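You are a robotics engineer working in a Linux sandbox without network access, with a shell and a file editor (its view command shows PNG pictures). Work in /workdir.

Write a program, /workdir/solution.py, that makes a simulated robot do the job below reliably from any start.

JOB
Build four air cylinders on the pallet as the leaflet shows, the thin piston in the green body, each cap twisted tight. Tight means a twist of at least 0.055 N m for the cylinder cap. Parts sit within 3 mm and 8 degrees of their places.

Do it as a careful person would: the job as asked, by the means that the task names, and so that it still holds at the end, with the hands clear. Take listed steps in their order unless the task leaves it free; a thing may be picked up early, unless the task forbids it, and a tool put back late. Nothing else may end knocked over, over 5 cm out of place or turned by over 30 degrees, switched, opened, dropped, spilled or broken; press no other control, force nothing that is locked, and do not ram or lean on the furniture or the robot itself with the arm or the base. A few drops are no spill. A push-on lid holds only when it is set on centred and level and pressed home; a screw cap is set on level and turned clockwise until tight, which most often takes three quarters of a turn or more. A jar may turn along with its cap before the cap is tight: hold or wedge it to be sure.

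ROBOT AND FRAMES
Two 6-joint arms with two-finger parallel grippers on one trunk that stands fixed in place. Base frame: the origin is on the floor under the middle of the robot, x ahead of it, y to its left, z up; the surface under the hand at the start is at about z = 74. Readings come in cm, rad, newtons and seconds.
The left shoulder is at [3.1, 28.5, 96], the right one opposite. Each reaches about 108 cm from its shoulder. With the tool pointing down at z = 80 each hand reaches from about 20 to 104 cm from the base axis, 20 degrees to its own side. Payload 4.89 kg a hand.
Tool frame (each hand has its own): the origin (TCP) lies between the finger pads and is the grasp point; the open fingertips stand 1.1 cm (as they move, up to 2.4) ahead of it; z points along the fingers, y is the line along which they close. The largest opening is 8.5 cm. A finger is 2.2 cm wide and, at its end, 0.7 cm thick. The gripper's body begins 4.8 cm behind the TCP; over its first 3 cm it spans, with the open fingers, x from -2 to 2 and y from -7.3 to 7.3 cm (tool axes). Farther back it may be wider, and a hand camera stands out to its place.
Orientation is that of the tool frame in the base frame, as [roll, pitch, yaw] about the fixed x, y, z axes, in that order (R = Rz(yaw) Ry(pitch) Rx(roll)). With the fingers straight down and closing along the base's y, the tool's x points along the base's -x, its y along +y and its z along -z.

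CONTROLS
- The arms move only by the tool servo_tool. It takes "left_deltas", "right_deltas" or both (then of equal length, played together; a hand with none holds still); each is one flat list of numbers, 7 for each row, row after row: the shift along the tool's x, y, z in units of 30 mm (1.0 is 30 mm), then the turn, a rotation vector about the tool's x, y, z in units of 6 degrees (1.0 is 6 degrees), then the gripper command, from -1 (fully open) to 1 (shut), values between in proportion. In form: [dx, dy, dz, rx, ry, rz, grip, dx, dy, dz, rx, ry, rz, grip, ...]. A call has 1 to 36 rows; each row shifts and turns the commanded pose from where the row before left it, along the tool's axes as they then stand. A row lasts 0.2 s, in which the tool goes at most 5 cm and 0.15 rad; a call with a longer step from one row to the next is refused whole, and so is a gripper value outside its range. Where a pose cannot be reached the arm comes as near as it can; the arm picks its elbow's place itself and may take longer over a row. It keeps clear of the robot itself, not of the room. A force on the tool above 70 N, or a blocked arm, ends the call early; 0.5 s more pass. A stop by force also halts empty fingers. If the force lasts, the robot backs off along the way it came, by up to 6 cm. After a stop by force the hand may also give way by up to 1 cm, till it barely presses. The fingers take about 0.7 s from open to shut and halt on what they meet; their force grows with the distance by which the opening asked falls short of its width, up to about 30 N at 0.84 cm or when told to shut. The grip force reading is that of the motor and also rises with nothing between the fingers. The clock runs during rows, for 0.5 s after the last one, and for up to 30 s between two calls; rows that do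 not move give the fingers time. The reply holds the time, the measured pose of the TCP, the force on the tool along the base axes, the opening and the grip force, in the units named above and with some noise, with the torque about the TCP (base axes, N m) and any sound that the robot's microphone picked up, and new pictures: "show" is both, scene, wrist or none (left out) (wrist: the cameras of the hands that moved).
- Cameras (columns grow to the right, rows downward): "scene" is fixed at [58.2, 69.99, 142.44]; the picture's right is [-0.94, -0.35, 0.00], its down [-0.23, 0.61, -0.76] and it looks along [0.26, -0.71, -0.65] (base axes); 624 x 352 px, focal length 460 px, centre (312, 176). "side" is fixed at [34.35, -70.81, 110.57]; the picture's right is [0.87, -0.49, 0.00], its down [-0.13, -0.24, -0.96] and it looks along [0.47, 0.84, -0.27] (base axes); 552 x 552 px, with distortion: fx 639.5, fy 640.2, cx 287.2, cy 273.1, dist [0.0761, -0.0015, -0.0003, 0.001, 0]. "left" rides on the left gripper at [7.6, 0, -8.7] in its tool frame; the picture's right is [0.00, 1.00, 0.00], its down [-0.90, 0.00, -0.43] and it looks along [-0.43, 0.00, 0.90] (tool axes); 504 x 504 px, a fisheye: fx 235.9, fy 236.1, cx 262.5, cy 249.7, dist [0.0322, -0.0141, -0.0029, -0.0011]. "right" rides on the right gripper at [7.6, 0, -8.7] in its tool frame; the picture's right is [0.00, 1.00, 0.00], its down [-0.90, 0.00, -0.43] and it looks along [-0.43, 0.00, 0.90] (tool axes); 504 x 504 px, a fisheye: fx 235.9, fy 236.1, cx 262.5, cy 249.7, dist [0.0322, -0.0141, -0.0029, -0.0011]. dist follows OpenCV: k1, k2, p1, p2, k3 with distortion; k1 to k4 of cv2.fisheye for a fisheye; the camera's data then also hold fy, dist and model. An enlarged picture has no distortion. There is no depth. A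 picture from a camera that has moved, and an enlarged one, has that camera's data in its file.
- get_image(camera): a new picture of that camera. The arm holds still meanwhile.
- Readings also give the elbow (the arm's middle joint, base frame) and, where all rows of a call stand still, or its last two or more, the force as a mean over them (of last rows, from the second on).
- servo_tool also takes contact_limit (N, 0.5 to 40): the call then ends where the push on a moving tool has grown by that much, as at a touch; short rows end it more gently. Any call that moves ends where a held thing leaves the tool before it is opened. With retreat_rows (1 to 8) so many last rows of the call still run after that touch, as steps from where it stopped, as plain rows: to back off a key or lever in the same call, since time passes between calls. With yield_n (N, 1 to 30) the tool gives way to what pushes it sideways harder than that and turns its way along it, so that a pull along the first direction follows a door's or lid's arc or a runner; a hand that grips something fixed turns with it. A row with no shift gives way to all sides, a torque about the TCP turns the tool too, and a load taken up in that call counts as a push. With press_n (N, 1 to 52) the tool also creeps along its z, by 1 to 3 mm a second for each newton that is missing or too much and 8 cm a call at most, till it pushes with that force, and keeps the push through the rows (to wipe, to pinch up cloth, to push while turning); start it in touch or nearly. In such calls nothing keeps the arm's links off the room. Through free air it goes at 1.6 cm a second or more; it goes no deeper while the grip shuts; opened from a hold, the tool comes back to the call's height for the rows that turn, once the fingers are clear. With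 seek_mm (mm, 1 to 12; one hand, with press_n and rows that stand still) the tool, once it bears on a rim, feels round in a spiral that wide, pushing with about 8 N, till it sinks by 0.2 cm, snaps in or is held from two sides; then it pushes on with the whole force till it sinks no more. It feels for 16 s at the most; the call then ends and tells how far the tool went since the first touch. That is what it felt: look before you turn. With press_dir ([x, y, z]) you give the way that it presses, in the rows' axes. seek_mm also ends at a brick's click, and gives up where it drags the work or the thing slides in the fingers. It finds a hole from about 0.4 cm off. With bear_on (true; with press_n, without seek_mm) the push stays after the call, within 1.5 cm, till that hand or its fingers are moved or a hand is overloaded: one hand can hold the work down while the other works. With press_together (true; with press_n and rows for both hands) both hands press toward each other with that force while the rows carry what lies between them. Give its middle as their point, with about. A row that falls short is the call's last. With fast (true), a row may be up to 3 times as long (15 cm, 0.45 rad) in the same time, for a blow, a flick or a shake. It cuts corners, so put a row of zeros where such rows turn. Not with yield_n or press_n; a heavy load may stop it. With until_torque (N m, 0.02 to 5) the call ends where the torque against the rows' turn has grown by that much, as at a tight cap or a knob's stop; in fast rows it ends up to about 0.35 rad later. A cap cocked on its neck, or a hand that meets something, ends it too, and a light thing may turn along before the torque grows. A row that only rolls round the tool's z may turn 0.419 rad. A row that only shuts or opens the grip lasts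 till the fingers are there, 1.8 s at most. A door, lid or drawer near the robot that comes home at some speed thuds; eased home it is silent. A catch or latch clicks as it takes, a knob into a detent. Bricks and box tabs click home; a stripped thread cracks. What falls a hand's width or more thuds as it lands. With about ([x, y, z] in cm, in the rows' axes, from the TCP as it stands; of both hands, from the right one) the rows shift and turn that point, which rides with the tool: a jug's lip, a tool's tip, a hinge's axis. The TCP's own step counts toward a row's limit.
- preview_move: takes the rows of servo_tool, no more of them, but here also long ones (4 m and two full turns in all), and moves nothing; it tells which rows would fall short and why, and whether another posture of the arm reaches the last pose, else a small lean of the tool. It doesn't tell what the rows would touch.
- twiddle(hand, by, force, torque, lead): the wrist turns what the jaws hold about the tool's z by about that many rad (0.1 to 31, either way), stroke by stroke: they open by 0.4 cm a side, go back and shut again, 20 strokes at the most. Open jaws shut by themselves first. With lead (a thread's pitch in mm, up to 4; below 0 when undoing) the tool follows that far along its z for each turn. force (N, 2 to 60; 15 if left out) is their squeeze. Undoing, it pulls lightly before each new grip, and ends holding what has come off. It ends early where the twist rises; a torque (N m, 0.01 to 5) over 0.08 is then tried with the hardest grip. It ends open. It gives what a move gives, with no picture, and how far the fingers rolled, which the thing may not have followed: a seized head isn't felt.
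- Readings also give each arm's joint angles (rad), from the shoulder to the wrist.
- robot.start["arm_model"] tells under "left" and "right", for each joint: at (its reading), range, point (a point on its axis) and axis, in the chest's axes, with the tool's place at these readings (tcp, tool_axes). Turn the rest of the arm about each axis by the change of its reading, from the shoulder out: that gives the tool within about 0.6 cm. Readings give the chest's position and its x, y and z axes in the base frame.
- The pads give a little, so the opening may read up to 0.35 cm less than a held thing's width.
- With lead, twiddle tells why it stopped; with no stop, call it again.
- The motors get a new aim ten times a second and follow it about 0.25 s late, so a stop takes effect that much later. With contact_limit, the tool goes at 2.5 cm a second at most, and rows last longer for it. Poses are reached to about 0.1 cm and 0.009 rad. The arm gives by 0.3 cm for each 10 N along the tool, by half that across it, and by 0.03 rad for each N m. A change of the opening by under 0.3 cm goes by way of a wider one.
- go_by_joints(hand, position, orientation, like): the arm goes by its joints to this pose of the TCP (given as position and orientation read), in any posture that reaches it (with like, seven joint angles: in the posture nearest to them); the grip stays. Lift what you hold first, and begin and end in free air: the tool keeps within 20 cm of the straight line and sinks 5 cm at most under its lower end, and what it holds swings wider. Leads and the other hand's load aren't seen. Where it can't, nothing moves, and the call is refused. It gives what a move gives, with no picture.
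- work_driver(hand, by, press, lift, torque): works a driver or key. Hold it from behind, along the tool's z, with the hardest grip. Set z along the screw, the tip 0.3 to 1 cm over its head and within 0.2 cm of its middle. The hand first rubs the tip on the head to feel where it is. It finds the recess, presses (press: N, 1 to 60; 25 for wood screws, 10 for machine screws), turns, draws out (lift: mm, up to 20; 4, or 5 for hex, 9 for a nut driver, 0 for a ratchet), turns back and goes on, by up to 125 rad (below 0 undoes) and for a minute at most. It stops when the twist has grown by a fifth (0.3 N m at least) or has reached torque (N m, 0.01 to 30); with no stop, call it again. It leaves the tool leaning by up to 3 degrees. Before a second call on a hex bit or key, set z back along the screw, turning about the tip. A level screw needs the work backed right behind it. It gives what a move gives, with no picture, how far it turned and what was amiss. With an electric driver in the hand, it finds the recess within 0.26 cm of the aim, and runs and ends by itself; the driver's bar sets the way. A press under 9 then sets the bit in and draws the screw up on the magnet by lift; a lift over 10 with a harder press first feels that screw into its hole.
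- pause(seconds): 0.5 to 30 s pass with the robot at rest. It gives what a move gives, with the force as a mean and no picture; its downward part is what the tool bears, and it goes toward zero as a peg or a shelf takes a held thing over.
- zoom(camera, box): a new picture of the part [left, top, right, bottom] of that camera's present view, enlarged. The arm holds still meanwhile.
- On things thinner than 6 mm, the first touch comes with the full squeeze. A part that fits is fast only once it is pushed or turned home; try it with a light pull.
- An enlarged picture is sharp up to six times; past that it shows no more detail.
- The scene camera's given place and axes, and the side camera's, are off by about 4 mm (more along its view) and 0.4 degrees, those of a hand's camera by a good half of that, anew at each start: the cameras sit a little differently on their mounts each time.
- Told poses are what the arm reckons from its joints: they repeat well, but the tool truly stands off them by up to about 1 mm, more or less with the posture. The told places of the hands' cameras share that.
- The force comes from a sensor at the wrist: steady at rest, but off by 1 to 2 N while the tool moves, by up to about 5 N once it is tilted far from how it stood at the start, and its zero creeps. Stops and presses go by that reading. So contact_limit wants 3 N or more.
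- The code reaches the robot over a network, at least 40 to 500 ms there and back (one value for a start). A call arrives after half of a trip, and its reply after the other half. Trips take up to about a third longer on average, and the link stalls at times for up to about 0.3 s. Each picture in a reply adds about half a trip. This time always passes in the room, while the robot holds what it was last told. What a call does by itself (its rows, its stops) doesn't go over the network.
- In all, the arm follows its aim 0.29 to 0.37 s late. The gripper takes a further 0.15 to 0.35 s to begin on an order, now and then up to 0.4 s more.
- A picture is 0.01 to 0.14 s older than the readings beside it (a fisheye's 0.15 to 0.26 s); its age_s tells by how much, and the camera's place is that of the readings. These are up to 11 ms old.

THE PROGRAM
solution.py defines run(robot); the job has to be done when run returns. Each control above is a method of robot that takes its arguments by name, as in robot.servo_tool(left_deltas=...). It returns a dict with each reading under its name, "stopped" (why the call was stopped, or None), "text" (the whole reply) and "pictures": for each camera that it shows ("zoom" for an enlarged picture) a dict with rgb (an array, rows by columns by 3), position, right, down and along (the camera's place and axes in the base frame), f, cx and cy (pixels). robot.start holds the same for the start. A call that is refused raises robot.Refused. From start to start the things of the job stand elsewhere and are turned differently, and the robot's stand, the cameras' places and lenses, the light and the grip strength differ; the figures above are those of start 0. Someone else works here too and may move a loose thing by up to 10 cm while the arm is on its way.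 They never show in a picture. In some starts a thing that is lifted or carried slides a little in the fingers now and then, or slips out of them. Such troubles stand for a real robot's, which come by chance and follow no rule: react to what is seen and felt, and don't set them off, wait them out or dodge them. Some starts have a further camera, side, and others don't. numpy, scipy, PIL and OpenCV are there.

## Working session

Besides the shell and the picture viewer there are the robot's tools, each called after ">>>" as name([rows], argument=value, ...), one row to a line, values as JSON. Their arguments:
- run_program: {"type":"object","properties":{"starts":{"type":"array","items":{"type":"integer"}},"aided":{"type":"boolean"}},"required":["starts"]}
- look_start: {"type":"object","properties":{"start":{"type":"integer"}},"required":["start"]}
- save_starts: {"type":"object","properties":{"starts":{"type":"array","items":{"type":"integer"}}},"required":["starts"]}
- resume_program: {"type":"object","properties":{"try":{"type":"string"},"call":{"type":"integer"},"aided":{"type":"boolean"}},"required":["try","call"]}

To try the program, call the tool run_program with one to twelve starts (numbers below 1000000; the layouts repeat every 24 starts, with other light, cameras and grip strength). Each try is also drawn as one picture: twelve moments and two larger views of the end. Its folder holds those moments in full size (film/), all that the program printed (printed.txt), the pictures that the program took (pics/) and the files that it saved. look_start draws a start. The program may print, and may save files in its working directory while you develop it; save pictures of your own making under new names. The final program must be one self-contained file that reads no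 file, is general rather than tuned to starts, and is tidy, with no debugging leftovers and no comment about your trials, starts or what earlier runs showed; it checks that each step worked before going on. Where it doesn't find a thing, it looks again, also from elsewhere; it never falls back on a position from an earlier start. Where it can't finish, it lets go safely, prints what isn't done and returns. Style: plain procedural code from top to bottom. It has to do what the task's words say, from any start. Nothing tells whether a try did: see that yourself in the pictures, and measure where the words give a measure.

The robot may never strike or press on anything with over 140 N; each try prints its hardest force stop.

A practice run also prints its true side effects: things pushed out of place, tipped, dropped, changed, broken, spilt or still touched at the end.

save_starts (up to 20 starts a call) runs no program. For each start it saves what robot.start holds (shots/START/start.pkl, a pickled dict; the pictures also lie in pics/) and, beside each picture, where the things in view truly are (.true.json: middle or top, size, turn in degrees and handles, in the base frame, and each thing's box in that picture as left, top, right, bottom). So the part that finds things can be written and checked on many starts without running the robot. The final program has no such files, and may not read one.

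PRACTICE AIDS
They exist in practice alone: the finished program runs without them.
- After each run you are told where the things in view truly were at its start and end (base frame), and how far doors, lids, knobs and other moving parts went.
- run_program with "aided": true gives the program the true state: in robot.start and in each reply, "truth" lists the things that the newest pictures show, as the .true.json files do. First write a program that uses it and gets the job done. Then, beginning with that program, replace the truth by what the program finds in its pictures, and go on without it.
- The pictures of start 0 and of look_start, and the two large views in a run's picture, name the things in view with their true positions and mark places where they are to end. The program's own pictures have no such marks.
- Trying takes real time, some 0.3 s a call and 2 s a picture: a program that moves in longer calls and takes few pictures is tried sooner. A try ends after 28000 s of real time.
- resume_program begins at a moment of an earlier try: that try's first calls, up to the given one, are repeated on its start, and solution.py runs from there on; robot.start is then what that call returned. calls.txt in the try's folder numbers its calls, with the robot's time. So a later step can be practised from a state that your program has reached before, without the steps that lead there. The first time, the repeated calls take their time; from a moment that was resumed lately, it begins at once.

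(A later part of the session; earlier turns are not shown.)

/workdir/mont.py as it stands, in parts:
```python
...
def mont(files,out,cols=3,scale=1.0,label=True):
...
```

>>> run_program(starts=[288,289,290,291,292,293,294,295,296,297,298,299])

```text
start 288: the program ran to its end; ended at 874 s after 452 calls; force stops 0; side effects: none; picture: runs/052_start288/film.png
truly, at the start (base frame, cm): assembly pallet middle [86.1, 4.3, 76.0], turned -3.0 degrees; wide-bore cylinder body middle [79.8, 21.0, 75.2], turned -180.0 degrees; wide piston middle [76.0, -0.9, 75.0], turned 28.0 degrees; coil spring middle [75.0, -6.7, 74.7], turned -164.0 degrees; narrow-bore cylinder body middle [70.8, 21.3, 75.1], turned -1.0 degrees; thin piston middle [99.0, 27.4, 75.0], turned 6.0 degrees; coil spring middle [90.8, 18.0, 74.7], turned -93.0 degrees; wide-bore cylinder body middle [69.5, 8.5, 75.2], turned 21.0 degrees; wide piston middle [72.8, 31.3, 75.0], turned 113.0 degrees; coil spring middle [75.3, 13.1, 74.7], turned 69.0 degrees; wide-bore cylinder body middle [88.8, 27.5, 75.2], turned -82.0 degrees; wide piston middle [68.6, 26.4, 75.0], turned -11.0 degrees; coil spring middle [71.4, -6.0, 74.7], turned 150.0 degrees; cylinder cap middle [83.8, -10.0, 74.4], turned 140.0 degrees; cylinder cap middle [77.1, -21.1, 74.4], turned -144.0 degrees; cylinder cap middle [69.0, -12.8, 74.4], turned 57.0 degrees
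truly, at the end (base frame, cm): assembly pallet middle [86.2, 4.3, 76.0], turned -4.0 degrees; wide-bore cylinder body middle [82.5, -1.3, 78.7], turned 142.0 degrees; wide piston middle [89.0, -1.7, 78.8], turned 11.0 degrees; coil spring middle [89.0, -1.7, 78.9], turned 158.0 degrees; narrow-bore cylinder body middle [83.2, 10.2, 78.6], turned -29.0 degrees; thin piston middle [83.1, 10.2, 78.8], turned 2.0 degrees; wide-bore cylinder body middle [89.1, -1.7, 78.7], turned -10.0 degrees; wide piston middle [89.8, 9.7, 78.8], turned 50.0 degrees; coil spring middle [89.9, 9.8, 78.9], turned 49.0 degrees; wide-bore cylinder body middle [89.8, 9.8, 78.7], turned -103.0 degrees; wide piston middle [82.5, -1.3, 78.8], turned -38.0 degrees; coil spring middle [82.6, -1.3, 78.9], turned 106.0 degrees; cylinder cap middle [83.2, 10.2, 79.7], turned 42.0 degrees; cylinder cap middle [82.5, -1.3, 80.0], turned 136.0 degrees; cylinder cap middle [89.8, 9.8, 80.0], turned 9.0 degrees; cylinder cap middle [89.1, -1.7, 80.0], turned -103.0 degrees
Trouble: the left hand did not arrive (stopped in row 9 (left hand): the held thing left the tool; the commanded pose is now the measured one).
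Cylinder 1 (orange body): done.
Cylinder 2 (silver body): done.
Cylinder 3 (green body): done.
Cylinder 4 (orange body): done.

start 289: the program ran to its end; ended at 834 s after 438 calls; force stops 0; side effects: none; picture: runs/052_start289/film.png
truly, at the start (base frame, cm): assembly pallet middle [85.7, 10.6, 76.0], turned -3.0 degrees; wide-bore cylinder body middle [75.2, 32.5, 75.2], turned -64.0 degrees; wide piston middle [85.9, 31.2, 75.0], turned -42.0 degrees; coil spring middle [67.6, 13.2, 74.7], turned 140.0 degrees; narrow-bore cylinder body middle [93.5, 33.9, 75.1], turned 77.0 degrees; thin piston middle [63.6, 14.1, 75.0], turned -126.0 degrees; coil spring middle [91.7, -10.4, 74.7], turned 96.0 degrees; wide-bore cylinder body middle [81.6, 24.6, 75.2], turned 54.0 degrees; wide piston middle [65.1, 3.0, 75.0], turned 25.0 degrees; coil spring middle [68.5, 25.6, 74.7], turned 67.0 degrees; wide-bore cylinder body middle [67.1, 35.1, 75.2], turned -53.0 degrees; wide piston middle [73.3, 5.9, 75.0], turned 46.0 degrees; coil spring middle [83.5, -11.1, 74.7], turned 8.0 degrees; cylinder cap middle [73.6, 25.6, 74.4], turned 82.0 degrees; cylinder cap middle [70.2, -7.0, 74.4], turned -175.0 degrees; cylinder cap middle [88.2, -17.9, 74.4], turned -131.0 degrees
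truly, at the end (base frame, cm): assembly pallet middle [85.7, 10.6, 76.0], turned -3.0 degrees; wide-bore cylinder body middle [82.1, 4.9, 78.7], turned -102.0 degrees; wide piston middle [89.3, 16.1, 78.8], turned -73.0 degrees; coil spring middle [89.2, 16.2, 78.9], turned 107.0 degrees; narrow-bore cylinder body middle [82.7, 16.5, 78.6], turned 55.0 degrees; thin piston middle [82.6, 16.5, 78.8], turned -161.0 degrees; coil spring middle [82.1, 4.9, 78.9], turned 65.0 degrees; wide-bore cylinder body middle [88.7, 4.7, 78.7], turned 50.0 degrees; wide piston middle [88.6, 4.6, 78.8], turned -7.0 degrees; coil spring middle [82.7, 16.5, 78.9], turned 30.0 degrees; wide-bore cylinder body middle [89.3, 16.1, 78.7], turned -109.0 degrees; wide piston middle [82.2, 4.9, 78.8], turned -3.0 degrees; coil spring middle [88.5, 4.5, 78.9], turned -30.0 degrees; cylinder cap middle [82.7, 16.5, 79.7], turned 18.0 degrees; cylinder cap middle [89.3, 16.1, 80.0], turned 123.0 degrees; cylinder cap middle [88.7, 4.7, 80.0], turned -166.0 degrees
Trouble: the spring is not where it was.
Cylinder 1 (orange body): done.
Cylinder 2 (silver body): done.
Cylinder 3 (green body): done.
Cylinder 4 (orange body): done.

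start 290: the program ran to its end; ended at 715 s after 405 calls; force stops 0; side effects: none; picture: runs/052_start290/film.png
truly, at the start (base frame, cm): assembly pallet middle [80.6, 13.6, 76.0], turned 3.0 degrees; wide-bore cylinder body middle [69.5, 33.7, 75.2], turned 104.0 degrees; wide piston middle [83.9, 32.2, 75.0], turned 144.0 degrees; coil spring middle [64.4, 4.6, 74.7], turned -112.0 degrees; narrow-bore cylinder body middle [78.3, 32.1, 75.1], turned -61.0 degrees; thin piston middle [71.0, 22.1, 75.0], turned -83.0 degrees; coil spring middle [70.0, 12.6, 74.7], turned -34.0 degrees; wide-bore cylinder body middle [65.3, 22.0, 75.2], turned -36.0 degrees; wide piston middle [78.3, 41.2, 75.0], turned 141.0 degrees; coil spring middle [69.8, 1.5, 74.7], turned -129.0 degrees; wide-bore cylinder body middle [63.3, 35.5, 75.2], turned -82.0 degrees; wide piston middle [67.4, 8.3, 75.0], turned 108.0 degrees; coil spring middle [62.3, 14.9, 74.7], turned 66.0 degrees; cylinder cap middle [67.9, -4.4, 74.4], turned -3.0 degrees; cylinder cap middle [85.1, -7.2, 74.4], turned 101.0 degrees; cylinder cap middle [75.6, -4.1, 74.4], turned -94.0 degrees
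truly, at the end (base frame, cm): assembly pallet middle [80.7, 13.6, 76.0], turned 3.0 degrees; wide-bore cylinder body middle [77.6, 7.6, 78.7], turned 67.0 degrees; wide piston middle [84.2, 8.1, 78.8], turned 97.0 degrees; coil spring middle [84.1, 8.0, 78.9], turned -158.0 degrees; narrow-bore cylinder body middle [77.0, 19.2, 78.6], turned -96.0 degrees; thin piston middle [77.1, 19.2, 78.8], turned -107.0 degrees; coil spring middle [77.0, 19.2, 78.9], turned -68.0 degrees; wide-bore cylinder body middle [84.2, 8.0, 78.7], turned -85.0 degrees; wide piston middle [83.7, 19.6, 78.8], turned 73.0 degrees; coil spring middle [77.7, 7.6, 78.9], turned -164.0 degrees; wide-bore cylinder body middle [83.6, 19.5, 78.7], turned -116.0 degrees; wide piston middle [77.7, 7.6, 78.8], turned 71.0 degrees; coil spring middle [83.7, 19.5, 78.9], turned 31.0 degrees; cylinder cap middle [77.0, 19.2, 79.7], turned -66.0 degrees; cylinder cap middle [84.2, 8.0, 80.0], turned 32.0 degrees; cylinder cap middle [83.6, 19.5, 80.0], turned -153.0 degrees
Cylinder 1 (orange body): done.
Cylinder 2 (silver body): done.
Cylinder 3 (green body): done.
Cylinder 4 (orange body): done.

start 291: the program ran to its end; ended at 736 s after 410 calls; force stops 0; side effects: none; picture: runs/052_start291/film.png
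truly, at the start (base frame, cm): assembly pallet middle [84.3, 6.5, 76.0], turned -1.0 degrees; wide-bore cylinder body middle [71.6, 31.1, 75.2], turned 124.0 degrees; wide piston middle [65.0, -3.7, 75.0], turned -58.0 degrees; coil spring middle [64.8, 15.2, 74.7], turned 28.0 degrees; narrow-bore cylinder body middle [67.2, 4.6, 75.1], turned -99.0 degrees; thin piston middle [73.7, 37.9, 75.0], turned -68.0 degrees; coil spring middle [72.2, 13.5, 74.7], turned 131.0 degrees; wide-bore cylinder body middle [78.4, 22.4, 75.2], turned 85.0 degrees; wide piston middle [73.6, 5.8, 75.0], turned -121.0 degrees; coil spring middle [71.0, 25.7, 74.7], turned 83.0 degrees; wide-bore cylinder body middle [95.6, 31.3, 75.2], turned 115.0 degrees; wide piston middle [67.9, 10.9, 75.0], turned -97.0 degrees; coil spring middle [70.6, -2.5, 74.7], turned 38.0 degrees; cylinder cap middle [88.9, -20.5, 74.4], turned 2.0 degrees; cylinder cap middle [86.7, -14.0, 74.4], turned 18.0 degrees; cylinder cap middle [76.7, -19.3, 74.4], turned -4.0 degrees
truly, at the end (base frame, cm): assembly pallet middle [84.4, 6.5, 76.0], turned -1.0 degrees; wide-bore cylinder body middle [81.0, 0.8, 78.7], turned 92.0 degrees; wide piston middle [87.6, 0.7, 78.8], turned -106.0 degrees; coil spring middle [87.6, 12.2, 78.9], turned -7.0 degrees; narrow-bore cylinder body middle [81.1, 12.3, 78.6], turned -135.0 degrees; thin piston middle [81.1, 12.3, 78.8], turned -173.0 degrees; coil spring middle [81.0, 0.7, 78.9], turned 90.0 degrees; wide-bore cylinder body middle [87.5, 0.7, 78.7], turned 50.0 degrees; wide piston middle [80.9, 0.8, 78.8], turned -151.0 degrees; coil spring middle [81.1, 12.2, 78.9], turned 44.0 degrees; wide-bore cylinder body middle [87.7, 12.2, 78.7], turned 137.0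 degrees; wide piston middle [87.7, 12.2, 78.8], turned -144.0 degrees; coil spring middle [87.7, 0.8, 78.9], turned 7.0 degrees; cylinder cap middle [87.5, 0.7, 80.0], turned -3.0 degrees; cylinder cap middle [87.7, 12.2, 80.0], turned -26.0 degrees; cylinder cap middle [81.0, 0.8, 80.0], turned 17.0 degrees
Cylinder 1 (orange body): done.
Cylinder 2 (silver body): done.
Cylinder 3 (green body): done.
Cylinder 4 (orange body): done.

start 292: the program ran to its end; ended at 823 s after 412 calls; force stops 0; side effects: none; picture: runs/052_start292/film.png
truly, at the start (base frame, cm): assembly pallet middle [88.4, 10.4, 76.0], turned -172.0 degrees; wide-bore cylinder body middle [74.3, 21.2, 75.2], turned 97.0 degrees; wide piston middle [76.0, 29.8, 75.0], turned 168.0 degrees; coil spring middle [85.4, -20.7, 74.7], turned 40.0 degrees; narrow-bore cylinder body middle [81.0, 32.4, 75.1], turned 87.0 degrees; thin piston middle [67.8, 3.5, 75.0], turned 21.0 degrees; coil spring middle [88.4, -4.8, 74.7], turned -102.0 degrees; wide-bore cylinder body middle [70.7, 27.9, 75.2], turned -86.0 degrees; wide piston middle [67.2, 20.8, 75.0], turned 107.0 degrees; coil spring middle [94.6, -16.6, 74.7], turned -75.0 degrees; wide-bore cylinder body middle [89.0, 29.1, 75.2], turned -9.0 degrees; wide piston middle [72.3, 5.5, 75.0], turned -89.0 degrees; coil spring middle [78.8, -13.5, 74.7], turned 68.0 degrees; cylinder cap middle [69.5, -25.1, 74.4], turned -177.0 degrees; cylinder cap middle [91.7, -26.8, 74.4], turned -57.0 degrees; cylinder cap middle [81.6, -8.0, 74.4], turned 118.0 degrees
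truly, at the end (base frame, cm): assembly pallet middle [88.5, 10.3, 76.0], turned -172.0 degrees; wide-bore cylinder body middle [86.0, 4.2, 78.7], turned 60.0 degrees; wide piston middle [91.0, 16.5, 78.8], turned 137.0 degrees; coil spring middle [86.0, 4.2, 78.9], turned -4.0 degrees; narrow-bore cylinder body middle [92.5, 5.1, 78.6], turned -4.0 degrees; thin piston middle [92.5, 5.1, 78.8], turned -4.0 degrees; coil spring middle [90.9, 16.4, 78.9], turned -120.0 degrees; wide-bore cylinder body middle [84.4, 15.6, 78.7], turned -121.0 degrees; wide piston middle [84.4, 15.6, 78.8], turned 72.0 degrees; coil spring middle [92.5, 5.1, 78.9], turned -101.0 degrees; wide-bore cylinder body middle [90.9, 16.4, 78.7], turned -51.0 degrees; wide piston middle [86.0, 4.2, 78.8], turned -124.0 degrees; coil spring middle [84.5, 15.5, 78.9], turned 34.0 degrees; cylinder cap middle [92.5, 5.1, 79.7], turned 105.0 degrees; cylinder cap middle [86.0, 4.2, 80.0], turned -36.0 degrees; cylinder cap middle [84.4, 15.6, 80.0], turned 57.0 degrees
Cylinder 1 (orange body): done.
Cylinder 2 (silver body): done.
Cylinder 3 (green body): done.
Cylinder 4 (orange body): done.

start 293: the program ran to its end; ended at 825 s after 422 calls; force stops 0; side effects: none; picture: runs/052_start293/film.png
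truly, at the start (base frame, cm): assembly pallet middle [80.9, 2.9, 76.0], turned 5.0 degrees; wide-bore cylinder body middle [70.4, 19.1, 75.2], turned -63.0 degrees; wide piston middle [80.8, 16.1, 75.0], turned 73.0 degrees; coil spring middle [68.1, -23.4, 74.7], turned 111.0 degrees; narrow-bore cylinder body middle [62.2, 26.2, 75.1], turned -82.0 degrees; thin piston middle [77.6, -12.1, 75.0], turned -112.0 degrees; coil spring middle [69.6, 13.2, 74.7], turned -32.0 degrees; wide-bore cylinder body middle [75.2, 31.0, 75.2], turned 93.0 degrees; wide piston middle [84.4, 26.9, 75.0], turned -3.0 degrees; coil spring middle [60.0, 3.8, 74.7], turned 152.0 degrees; wide-bore cylinder body middle [77.4, 23.6, 75.2], turned 131.0 degrees; wide piston middle [66.0, 33.0, 75.0], turned -137.0 degrees; coil spring middle [71.2, -9.0, 74.7], turned 157.0 degrees; cylinder cap middle [61.8, -11.2, 74.4], turned 119.0 degrees; cylinder cap middle [96.8, -24.2, 74.4], turned 53.0 degrees; cylinder cap middle [63.4, 19.9, 74.4], turned -171.0 degrees
truly, at the end (base frame, cm): assembly pallet middle [81.1, 2.9, 76.0], turned 5.0 degrees; wide-bore cylinder body middle [78.2, -3.1, 78.7], turned -101.0 degrees; wide piston middle [78.2, -3.1, 78.8], turned 79.0 degrees; coil spring middle [78.2, -3.2, 78.9], turned 110.0 degrees; narrow-bore cylinder body middle [77.3, 8.3, 78.6], turned -102.0 degrees; thin piston middle [77.2, 8.3, 78.8], turned -153.0 degrees; coil spring middle [83.8, 8.9, 78.9], turned -60.0 degrees; wide-bore cylinder body middle [84.8, -2.5, 78.7], turned 13.0 degrees; wide piston middle [84.8, -2.5, 78.8], turned -38.0 degrees; coil spring middle [77.3, 8.3, 78.9], turned 104.0 degrees; wide-bore cylinder body middle [83.8, 8.9, 78.7],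 turned 105.0 degrees; wide piston middle [83.8, 8.9, 78.8], turned 140.0 degrees; coil spring middle [84.9, -2.5, 78.9], turned 118.0 degrees; cylinder cap middle [77.3, 8.3, 79.7], turned 48.0 degrees; cylinder cap middle [78.2, -3.1, 80.0], turned 45.0 degrees; cylinder cap middle [83.8, 8.9, 80.0], turned 138.0 degrees
Cylinder 1 (orange body): done.
Cylinder 2 (silver body): done.
Cylinder 3 (green body): done.
Cylinder 4 (orange body): done.

start 294: the program ran to its end; ended at 842 s after 439 calls; force stops 0; side effects: none; picture: runs/052_start294/film.png
truly, at the start (base frame, cm): assembly pallet middle [84.3, 17.1, 76.0], turned -4.0 degrees; wide-bore cylinder body middle [67.8, 16.4, 75.2], turned -62.0 degrees; wide piston middle [70.7, 29.0, 75.0], turned 85.0 degrees; coil spring middle [67.0, 8.4, 74.7], turned 40.0 degrees; narrow-bore cylinder body middle [84.5, 43.0, 75.1], turned 98.0 degrees; thin piston middle [86.2, 29.0, 75.0], turned -109.0 degrees; coil spring middle [90.9, -11.7, 74.7], turned -78.0 degrees; wide-bore cylinder body middle [76.7, 35.7, 75.2], turned 77.0 degrees; wide piston middle [102.0, 34.4, 75.0], turned -71.0 degrees; coil spring middle [74.1, 10.8, 74.7], turned -65.0 degrees; wide-bore cylinder body middle [72.9, 45.1, 75.2], turned 25.0 degrees; wide piston middle [71.7, -3.0, 75.0], turned 163.0 degrees; coil spring middle [73.8, 21.9, 74.7], turned 93.0 degrees; cylinder cap middle [72.6, 2.7, 74.4], turned 93.0 degrees; cylinder cap middle [77.4, -4.8, 74.4], turned 130.0 degrees; cylinder cap middle [83.2, 3.5, 74.4], turned -37.0 degrees
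truly, at the end (base frame, cm): assembly pallet middle [84.4, 17.1, 76.0], turned -4.0 degrees; wide-bore cylinder body middle [80.6, 11.5, 78.7], turned -100.0 degrees; wide piston middle [80.6, 11.5, 78.8], turned 39.0 degrees; coil spring middle [80.6, 11.5, 78.9], turned -2.0 degrees; narrow-bore cylinder body middle [81.4, 23.0, 78.6], turned 68.0 degrees; thin piston middle [81.4, 23.0, 78.8], turned 151.0 degrees; coil spring middle [87.3, 11.1, 78.9], turned -43.0 degrees; wide-bore cylinder body middle [87.2, 11.1, 78.7], turned 42.0 degrees; wide piston middle [87.9, 22.5, 78.8], turned -36.0 degrees; coil spring middle [88.0, 22.6, 78.9], turned -102.0 degrees; wide-bore cylinder body middle [88.0, 22.6, 78.7], turned -13.0 degrees; wide piston middle [87.2, 11.1, 78.8], turned 127.0 degrees; coil spring middle [81.4, 23.1, 78.9], turned 67.0 degrees; cylinder cap middle [88.0, 22.6, 80.0], turned 30.0 degrees; cylinder cap middle [80.6, 11.5, 80.0], turned 67.0 degrees; cylinder cap middle [81.4, 23.0, 79.7], turned -153.0 degrees
Trouble: the silver body is not where it was.
Cylinder 1 (orange body): done.
Cylinder 2 (silver body): done.
Cylinder 3 (green body): done.
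Cylinder 4 (orange body): done.

start 295: the program ran to its end; ended at 980 s after 459 calls; force stops 0; side effects: none; picture: runs/052_start295/film.png
truly, at the start (base frame, cm): assembly pallet middle [88.5, 8.0, 76.0], turned 0.0 degrees; wide-bore cylinder body middle [80.5, 34.7, 75.2], turned 126.0 degrees; wide piston middle [70.5, 2.2, 75.0], turned -132.0 degrees; coil spring middle [75.0, 3.5, 74.7], turned -7.0 degrees; narrow-bore cylinder body middle [92.0, 32.7, 75.1], turned -21.0 degrees; thin piston middle [82.0, -3.8, 75.0], turned -152.0 degrees; coil spring middle [74.4, 8.9, 74.7], turned -83.0 degrees; wide-bore cylinder body middle [81.1, 23.1, 75.2], turned -107.0 degrees; wide piston middle [91.4, 24.0, 75.0], turned -17.0 degrees; coil spring middle [92.6, -15.9, 74.7], turned 159.0 degrees; wide-bore cylinder body middle [72.3, 31.6, 75.2], turned -149.0 degrees; wide piston middle [79.7, 10.9, 75.0], turned -18.0 degrees; coil spring middle [78.9, 5.7, 74.7], turned 76.0 degrees; cylinder cap middle [86.9, -13.7, 74.4], turned -131.0 degrees; cylinder cap middle [72.6, -6.6, 74.4], turned 10.0 degrees; cylinder cap middle [92.0, -4.8, 74.4], turned -106.0 degrees
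truly, at the end (base frame, cm): assembly pallet middle [88.7, 7.9, 76.0], turned 0.0 degrees; wide-bore cylinder body middle [85.3, 2.1, 78.7], turned 103.0 degrees; wide piston middle [91.9, 2.2, 78.8], turned -174.0 degrees; coil spring middle [85.3, 2.1, 78.9], turned -39.0 degrees; narrow-bore cylinder body middle [85.3, 13.7, 78.6], turned -59.0 degrees; thin piston middle [85.3, 13.8, 78.8], turned 108.0 degrees; coil spring middle [85.3, 13.7, 78.9], turned -118.0 degrees; wide-bore cylinder body middle [91.9, 2.2, 78.7], turned -139.0 degrees; wide piston middle [91.9, 13.6, 78.8], turned -45.0 degrees; coil spring middle [92.0, 2.2, 78.9], turned 136.0 degrees; wide-bore cylinder body middle [91.9, 13.6, 78.7], turned -178.0 degrees; wide piston middle [85.3, 2.1, 78.8], turned -45.0 degrees; coil spring middle [92.0, 13.6, 78.9], turned 51.0 degrees; cylinder cap middle [85.3, 2.1, 80.0], turned -174.0 degrees; cylinder cap middle [91.9, 13.6, 80.0], turned -44.0 degrees; cylinder cap middle [85.3, 13.7, 79.7], turned 155.0 degrees
Trouble: the orange body is not where it was.
Trouble: the right hand did not arrive (off its aim).
Cylinder 1 (orange body): done.
Cylinder 2 (silver body): done.
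Cylinder 3 (green body): done.
Cylinder 4 (orange body): done.

start 296: the program ran to its end; ended at 722 s after 410 calls; force stops 0; side effects: none; picture: runs/052_start296/film.png
truly, at the start (base frame, cm): assembly pallet middle [83.5, -2.0, 76.0], turned 0.0 degrees; wide-bore cylinder body middle [80.6, 20.7, 75.2], turned 15.0 degrees; wide piston middle [77.2, 14.1, 75.0], turned 100.0 degrees; coil spring middle [75.0, 10.3, 74.7], turned -23.0 degrees; narrow-bore cylinder body middle [73.3, 25.7, 75.1], turned 116.0 degrees; thin piston middle [64.9, 14.6, 75.0], turned 143.0 degrees; coil spring middle [68.2, 6.7, 74.7], turned 73.0 degrees; wide-bore cylinder body middle [94.0, 23.3, 75.2], turned 49.0 degrees; wide piston middle [73.8, 1.7, 75.0], turned 132.0 degrees; coil spring middle [68.8, -31.1, 74.7], turned -170.0 degrees; wide-bore cylinder body middle [89.9, 15.4, 75.2], turned 19.0 degrees; wide piston middle [64.7, 0.7, 75.0], turned -102.0 degrees; coil spring middle [74.7, -24.5, 74.7], turned -71.0 degrees; cylinder cap middle [69.3, -8.4, 74.4], turned 143.0 degrees; cylinder cap middle [71.8, -16.4, 74.4], turned 29.0 degrees; cylinder cap middle [80.7, -22.9, 74.4], turned 72.0 degrees
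truly, at the end (base frame, cm): assembly pallet middle [83.6, -2.0, 76.0], turned 0.0 degrees; wide-bore cylinder body middle [86.9, 3.7, 78.7], turned -21.0 degrees; wide piston middle [86.8, 3.8, 78.8], turned 65.0 degrees; coil spring middle [80.3, 3.7, 78.9], turned -59.0 degrees; narrow-bore cylinder body middle [80.3, 3.7, 78.6], turned 32.0 degrees; thin piston middle [80.3, 3.7, 78.8], turned 99.0 degrees; coil spring middle [86.7, 3.9, 78.9], turned 45.0 degrees; wide-bore cylinder body middle [86.8, -7.8, 78.7], turned 19.0 degrees; wide piston middle [80.2, -7.8, 78.8], turned 105.0 degrees; coil spring middle [86.8, -7.8, 78.9], turned 151.0 degrees; wide-bore cylinder body middle [80.2, -7.8, 78.7], turned -20.0 degrees; wide piston middle [86.8, -7.8, 78.8], turned -149.0 degrees; coil spring middle [80.2, -7.8, 78.9], turned -113.0 degrees; cylinder cap middle [80.3, 3.7, 79.7], turned 73.0 degrees; cylinder cap middle [80.2, -7.8, 80.0], turned -34.0 degrees; cylinder cap middle [86.8, -7.8, 80.0], turned 6.0 degrees
Cylinder 1 (orange body): done.
Cylinder 2 (silver body): done.
Cylinder 3 (green body): done.
Cylinder 4 (orange body): done.

start 297: the program ran to its end; ended at 753 s after 407 calls; force stops 0; side effects: none; picture: runs/052_start297/film.png
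truly, at the start (base frame, cm): assembly pallet middle [86.1, 15.1, 76.0], turned 1.0 degrees; wide-bore cylinder body middle [74.6, 25.7, 75.2], turned -33.0 degrees; wide piston middle [87.6, 28.4, 75.0], turned -69.0 degrees; coil spring middle [64.8, 1.9, 74.7], turned 123.0 degrees; narrow-bore cylinder body middle [91.4, 38.3, 75.1], turned 118.0 degrees; thin piston middle [69.3, 2.8, 75.0], turned -95.0 degrees; coil spring middle [88.9, -2.6, 74.7], turned 157.0 degrees; wide-bore cylinder body middle [78.9, 39.9, 75.2], turned 59.0 degrees; wide piston middle [85.5, 34.5, 75.0], turned 137.0 degrees; coil spring middle [73.0, 17.3, 74.7], turned 28.0 degrees; wide-bore cylinder body middle [66.2, 23.5, 75.2], turned 180.0 degrees; wide piston middle [66.1, -9.6, 75.0], turned 14.0 degrees; coil spring middle [72.4, -16.2, 74.7], turned -7.0 degrees; cylinder cap middle [72.2, -2.3, 74.4], turned 22.0 degrees; cylinder cap middle [72.8, 10.4, 74.4], turned -93.0 degrees; cylinder cap middle [66.0, 10.5, 74.4], turned 47.0 degrees
truly, at the end (base frame, cm): assembly pallet middle [86.2, 15.1, 76.0], turned 1.0 degrees; wide-bore cylinder body middle [89.4, 20.9, 78.7], turned -71.0 degrees; wide piston middle [89.5, 9.4, 78.8], turned -85.0 degrees; coil spring middle [82.8, 20.8, 78.9], turned 90.0 degrees; narrow-bore cylinder body middle [82.8, 20.8, 78.6], turned 84.0 degrees; thin piston middle [82.8, 20.9, 78.8], turned -141.0 degrees; coil spring middle [89.6, 9.4, 78.9], turned 108.0 degrees; wide-bore cylinder body middle [89.6, 9.5, 78.7], turned 11.0 degrees; wide piston middle [89.4, 21.0, 78.8], turned 106.0 degrees; coil spring middle [89.5, 20.9, 78.9], turned -6.0 degrees; wide-bore cylinder body middle [82.9, 9.4, 78.7], turned 143.0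 degrees; wide piston middle [82.9, 9.4, 78.8], turned -30.0 degrees; coil spring middle [82.9, 9.3, 78.9], turned 35.0 degrees; cylinder cap middle [89.6, 9.5, 80.0], turned -53.0 degrees; cylinder cap middle [82.8, 20.8, 79.7], turned -153.0 degrees; cylinder cap middle [89.4, 20.9, 80.0], turned -17.0 degrees
Cylinder 1 (orange body): done.
Cylinder 2 (silver body): done.
Cylinder 3 (green body): done.
Cylinder 4 (orange body): done.

start 298: the program ran to its end; ended at 973 s after 536 calls; force stops 0; side effects: none; picture: runs/052_start298/film.png
truly, at the start (base frame, cm): assembly pallet middle [91.4, 9.0, 76.0], turned 179.0 degrees; wide-bore cylinder body middle [75.5, 2.6, 75.2], turned 130.0 degrees; wide piston middle [75.4, -3.6, 75.0], turned 167.0 degrees; coil spring middle [80.3, 18.8, 74.7], turned -126.0 degrees; narrow-bore cylinder body middle [90.3, 26.3, 75.1], turned -17.0 degrees; thin piston middle [73.1, 12.9, 75.0], turned 173.0 degrees; coil spring middle [103.4, -22.5, 74.7], turned 56.0 degrees; wide-bore cylinder body middle [79.2, 30.5, 75.2], turned 8.0 degrees; wide piston middle [95.1, 32.3, 75.0], turned 166.0 degrees; coil spring middle [85.3, 20.5, 74.7], turned 13.0 degrees; wide-bore cylinder body middle [103.7, 29.6, 75.2], turned 55.0 degrees; wide piston middle [88.7, -6.0, 75.0], turned -39.0 degrees; coil spring middle [75.9, -22.2, 74.7], turned -137.0 degrees; cylinder cap middle [79.1, -16.0, 74.4], turned 46.0 degrees; cylinder cap middle [69.5, -12.0, 74.4], turned 19.0 degrees; cylinder cap middle [86.5, -12.3, 74.4], turned -35.0 degrees
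truly, at the end (base frame, cm): assembly pallet middle [91.7, 8.9, 76.0], turned 179.0 degrees; wide-bore cylinder body middle [88.4, 3.2, 78.7], turned 94.0 degrees; wide piston middle [95.0, 14.6, 78.8], turned 149.0 degrees; coil spring middle [95.0, 14.6, 78.9], turned -152.0 degrees; narrow-bore cylinder body middle [94.9, 3.1, 78.6], turned -137.0 degrees; thin piston middle [95.0, 3.1, 78.8], turned 95.0 degrees; coil spring middle [95.0, 3.1, 78.9], turned -53.0 degrees; wide-bore cylinder body middle [88.5, 14.7, 78.7], turned -25.0 degrees; wide piston middle [88.4, 14.7, 78.8], turned 81.0 degrees; coil spring middle [88.5, 14.7, 78.9], turned 53.0 degrees; wide-bore cylinder body middle [95.1, 14.6, 78.7], turned 58.0 degrees; wide piston middle [88.4, 3.2, 78.8], turned -52.0 degrees; coil spring middle [88.4, 3.2, 78.9], turned 169.0 degrees; cylinder cap middle [88.4, 3.2, 80.0], turned 20.0 degrees; cylinder cap middle [88.5, 14.7, 80.0], turned -52.0 degrees; cylinder cap middle [95.1, 14.6, 80.0], turned -73.0 degrees
Trouble: the silver body is not where it was.
Trouble: the cap did not come tight.
Trouble: the cap did not come tight.
Cylinder 1 (orange body): done.
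Cylinder 2 (silver body): done.
Cylinder 3 (green body): done.
Cylinder 4 (orange body): done.

start 299: the program ran to its end; ended at 1006 s after 474 calls; force stops 0; side effects: none; picture: runs/052_start299/film.png
truly, at the start (base frame, cm): assembly pallet middle [90.7, 4.2, 76.0], turned -2.0 degrees; wide-bore cylinder body middle [87.0, 17.9, 75.2], turned -68.0 degrees; wide piston middle [80.3, 11.0, 75.0], turned -88.0 degrees; coil spring middle [80.1, -13.7, 74.7], turned -55.0 degrees; narrow-bore cylinder body middle [94.8, 30.1, 75.1], turned 45.0 degrees; thin piston middle [76.9, -6.1, 75.0], turned 60.0 degrees; coil spring middle [90.1, -28.9, 74.7], turned 15.0 degrees; wide-bore cylinder body middle [74.4, 18.6, 75.2], turned -35.0 degrees; wide piston middle [81.2, -2.3, 75.0], turned -160.0 degrees; coil spring middle [72.3, 5.2, 74.7], turned 32.0 degrees; wide-bore cylinder body middle [76.9, 28.5, 75.2], turned -56.0 degrees; wide piston middle [93.9, 19.3, 75.0], turned 10.0 degrees; coil spring middle [78.0, -24.1, 74.7], turned -166.0 degrees; cylinder cap middle [71.3, -11.2, 74.4], turned -72.0 degrees; cylinder cap middle [87.3, -23.0, 74.4], turned 14.0 degrees; cylinder cap middle [87.2, -9.4, 74.4], turned 154.0 degrees
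truly, at the end (base frame, cm): assembly pallet middle [90.9, 4.3, 76.0], turned -3.0 degrees; wide-bore cylinder body middle [87.2, -1.3, 78.7], turned -62.0 degrees; wide piston middle [87.3, -1.3, 78.8], turned -133.0 degrees; coil spring middle [94.3, 9.8, 78.9], turned -98.0 degrees; narrow-bore cylinder body middle [87.8, 10.1, 78.6], turned 48.0 degrees; thin piston middle [87.7, 10.2, 78.8], turned 51.0 degrees; coil spring middle [93.8, -1.7, 78.9], turned 94.0 degrees; wide-bore cylinder body middle [93.8, -1.7, 78.7], turned -82.0 degrees; wide piston middle [93.8, -1.7, 78.8], turned 174.0 degrees; coil spring middle [87.7, 10.2, 78.9], turned 12.0 degrees; wide-bore cylinder body middle [94.3, 9.8, 78.7], turned -83.0 degrees; wide piston middle [94.4, 9.9, 78.8], turned -38.0 degrees; coil spring middle [87.3, -1.3, 78.9], turned 145.0 degrees; cylinder cap middle [87.2, -1.3, 80.0], turned -152.0 degrees; cylinder cap middle [93.8, -1.7, 80.0], turned 28.0 degrees; cylinder cap middle [94.3, 9.8, 80.0], turned 162.0 degrees
Trouble: the orange body is not where it was.
Trouble: the right hand did not arrive (stopped in row 11 (right hand): the held thing left the tool; the commanded pose is now the measured one).
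Cylinder 1 (orange body): done.
Cylinder 2 (silver body): done.
Cylinder 3 (green body): done.
Cylinder 4 (orange body): done.
```

```bash
cd /workdir && ls runs/052_start295/film runs/052_start295/pics | head -30; cat mont.py | head -20
```

```text
runs/052_start295/film:
00_0s.png
01_24s.png
02_84s.png
03_110s.png
04_176s.png
05_234s.png
06_330s.png
07_410s.png
08_568s.png
09_703s.png
10_918s.png
11_980s.png

runs/052_start295/pics:
000_left.json
000_left.png
000_right.json
000_right.png
000_scene.json
000_scene.png
000_side.json
000_side.png
001_left.json
001_left.png
002_right.json
002_right.png
006_zoom.json
006_zoom.png
008_zoom.json
import sys
from PIL import Image, ImageDraw
def mont(files,out,cols=3,scale=1.0,label=True):
    ims=[Image.open(f).convert('RGB') if isinstance(f,str) else f for f in files]
    w=max(i.size[0] for i in ims); h=max(i.size[1] for i in ims)
    w=int(w*scale);h=int(h*scale)
    rows=(len(ims)+cols-1)//cols
    W=Image.new('RGB',(w*cols,h*rows))
    for k,m in enumerate(ims):
        m=m.resize((int(m.size[0]*scale),int(m.size[1]*scale)),Image.LANCZOS)
        if label and isinstance(files[k],str):
            ImageDraw.Draw(m).text((2,2),files[k].split('/')[-1],fill=(255,255,0))
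        W.paste(m,((k%cols)*w,(k//cols)*h))
    W.save(out)
if __name__=='__main__':
    mont(sys.argv[4:],sys.argv[1],int(sys.argv[2]),float(sys.argv[3]))
```

View /workdir/runs/052_start295/film.png

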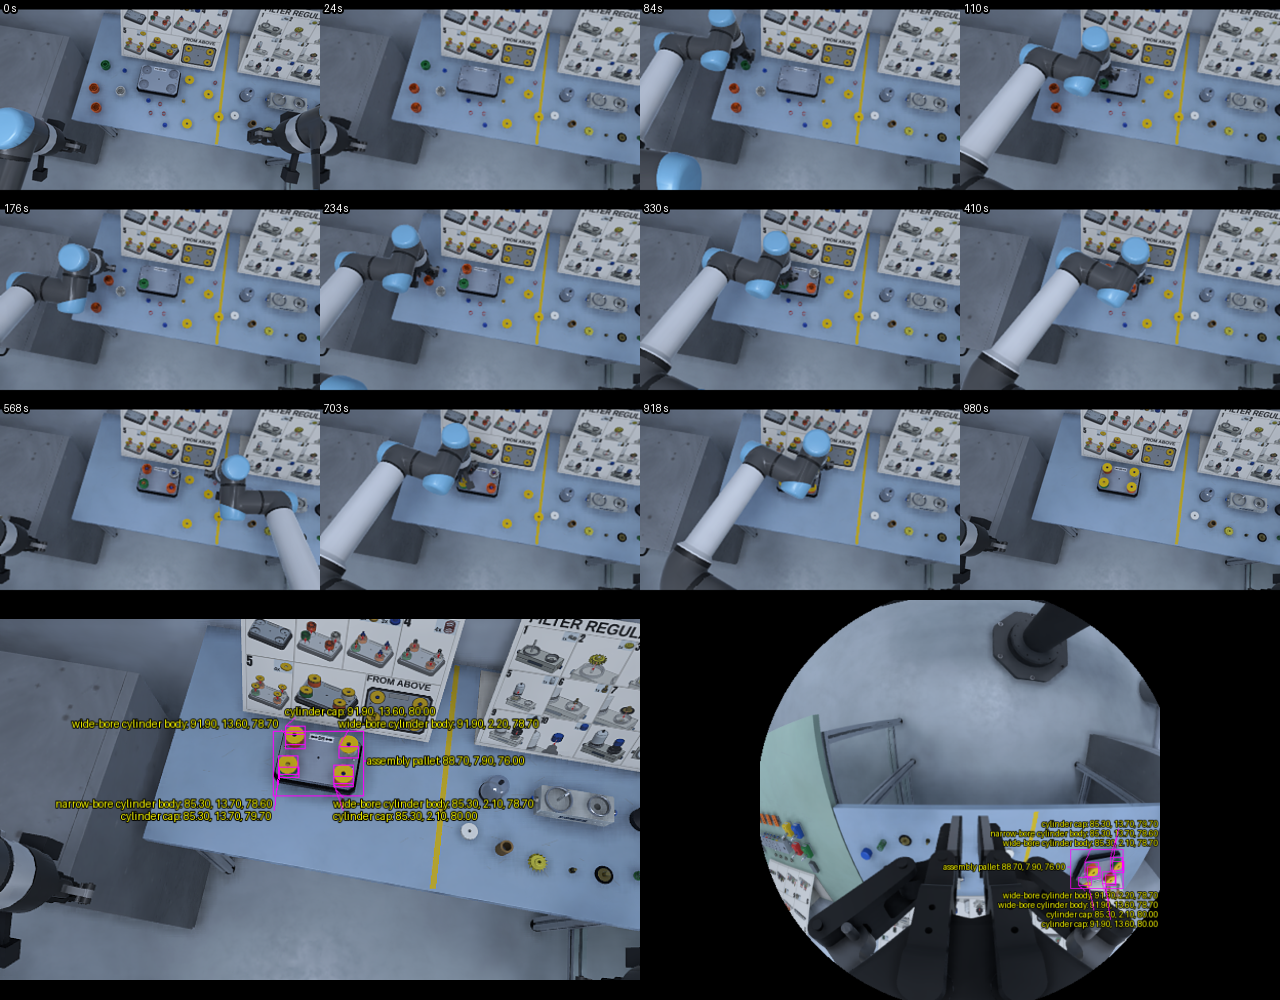

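```bash
cd /workdir && python3 - <<'EOF'
import glob
from PIL import Image, ImageDraw
from mont import mont
ims=[]
for d in sorted(glob.glob('runs/052_start*')):
    im=Image.open(sorted(glob.glob(d+'/film/*.png'))[-1]).convert('RGB'); im.thumbnail((480,480)); 
    c=Image.new('RGB',(480,300)); c.paste(im,(0,(300-im.size[1])//2)); ImageDraw.Draw(c).text((3,3),d[-3:],fill=(255,255,0)); ims.append(c)
mont(ims,'m.png',3,1.0)
EOF
awk '$2>540 && $2<680' runs/052_start295/calls.txt | awk '{printf "%s:%s:%s ", $1,$2,substr($4,1,4)}'
```

```text
252:540.6:serv 253:543.0:serv 254:545.4:serv 255:548.5:serv 256:549.9:serv 257:552.1:serv 258:554.1:serv 259:554.5:zoom 260:560.4:serv 261:563.0:serv 262:568.4:serv 263:568.9:zoom 264:571.4:serv 265:571.9:zoom 266:574.5:serv 267:576.9:serv 268:578.7:serv 269:582.2:serv 270:582.6:zoom 271:584.6:serv 272:585.0:zoom 273:587.9:serv 274:590.3:serv 275:592.7:serv 276:595.5:serv 277:597.0:serv 278:599.2:serv 279:601.2:serv 280:601.7:zoom 281:605.6:serv 282:609.6:serv 283:610.0:zoom 284:612.5:serv 285:612.9:zoom 286:615.2:serv 287:617.7:serv 288:619.6:serv 289:623.0:serv 290:623.4:zoom 291:625.3:serv 292:625.7:zoom 293:628.7:serv 294:631.1:serv 295:633.5:serv 296:635.8:serv 297:637.6:serv 298:640.8:serv 299:643.2:serv 300:645.2:serv 301:645.6:zoom 302:651.8:serv 303:653.2:paus 304:655.0:serv 305:656.4:serv 306:658.3:serv 307:661.1:serv 308:664.9:serv 309:665.4:zoom 310:665.9:zoom 311:669.3:serv 312:669.9:zoom 313:670.5:zoom 314:675.1:serv 315:677.5:serv 
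```

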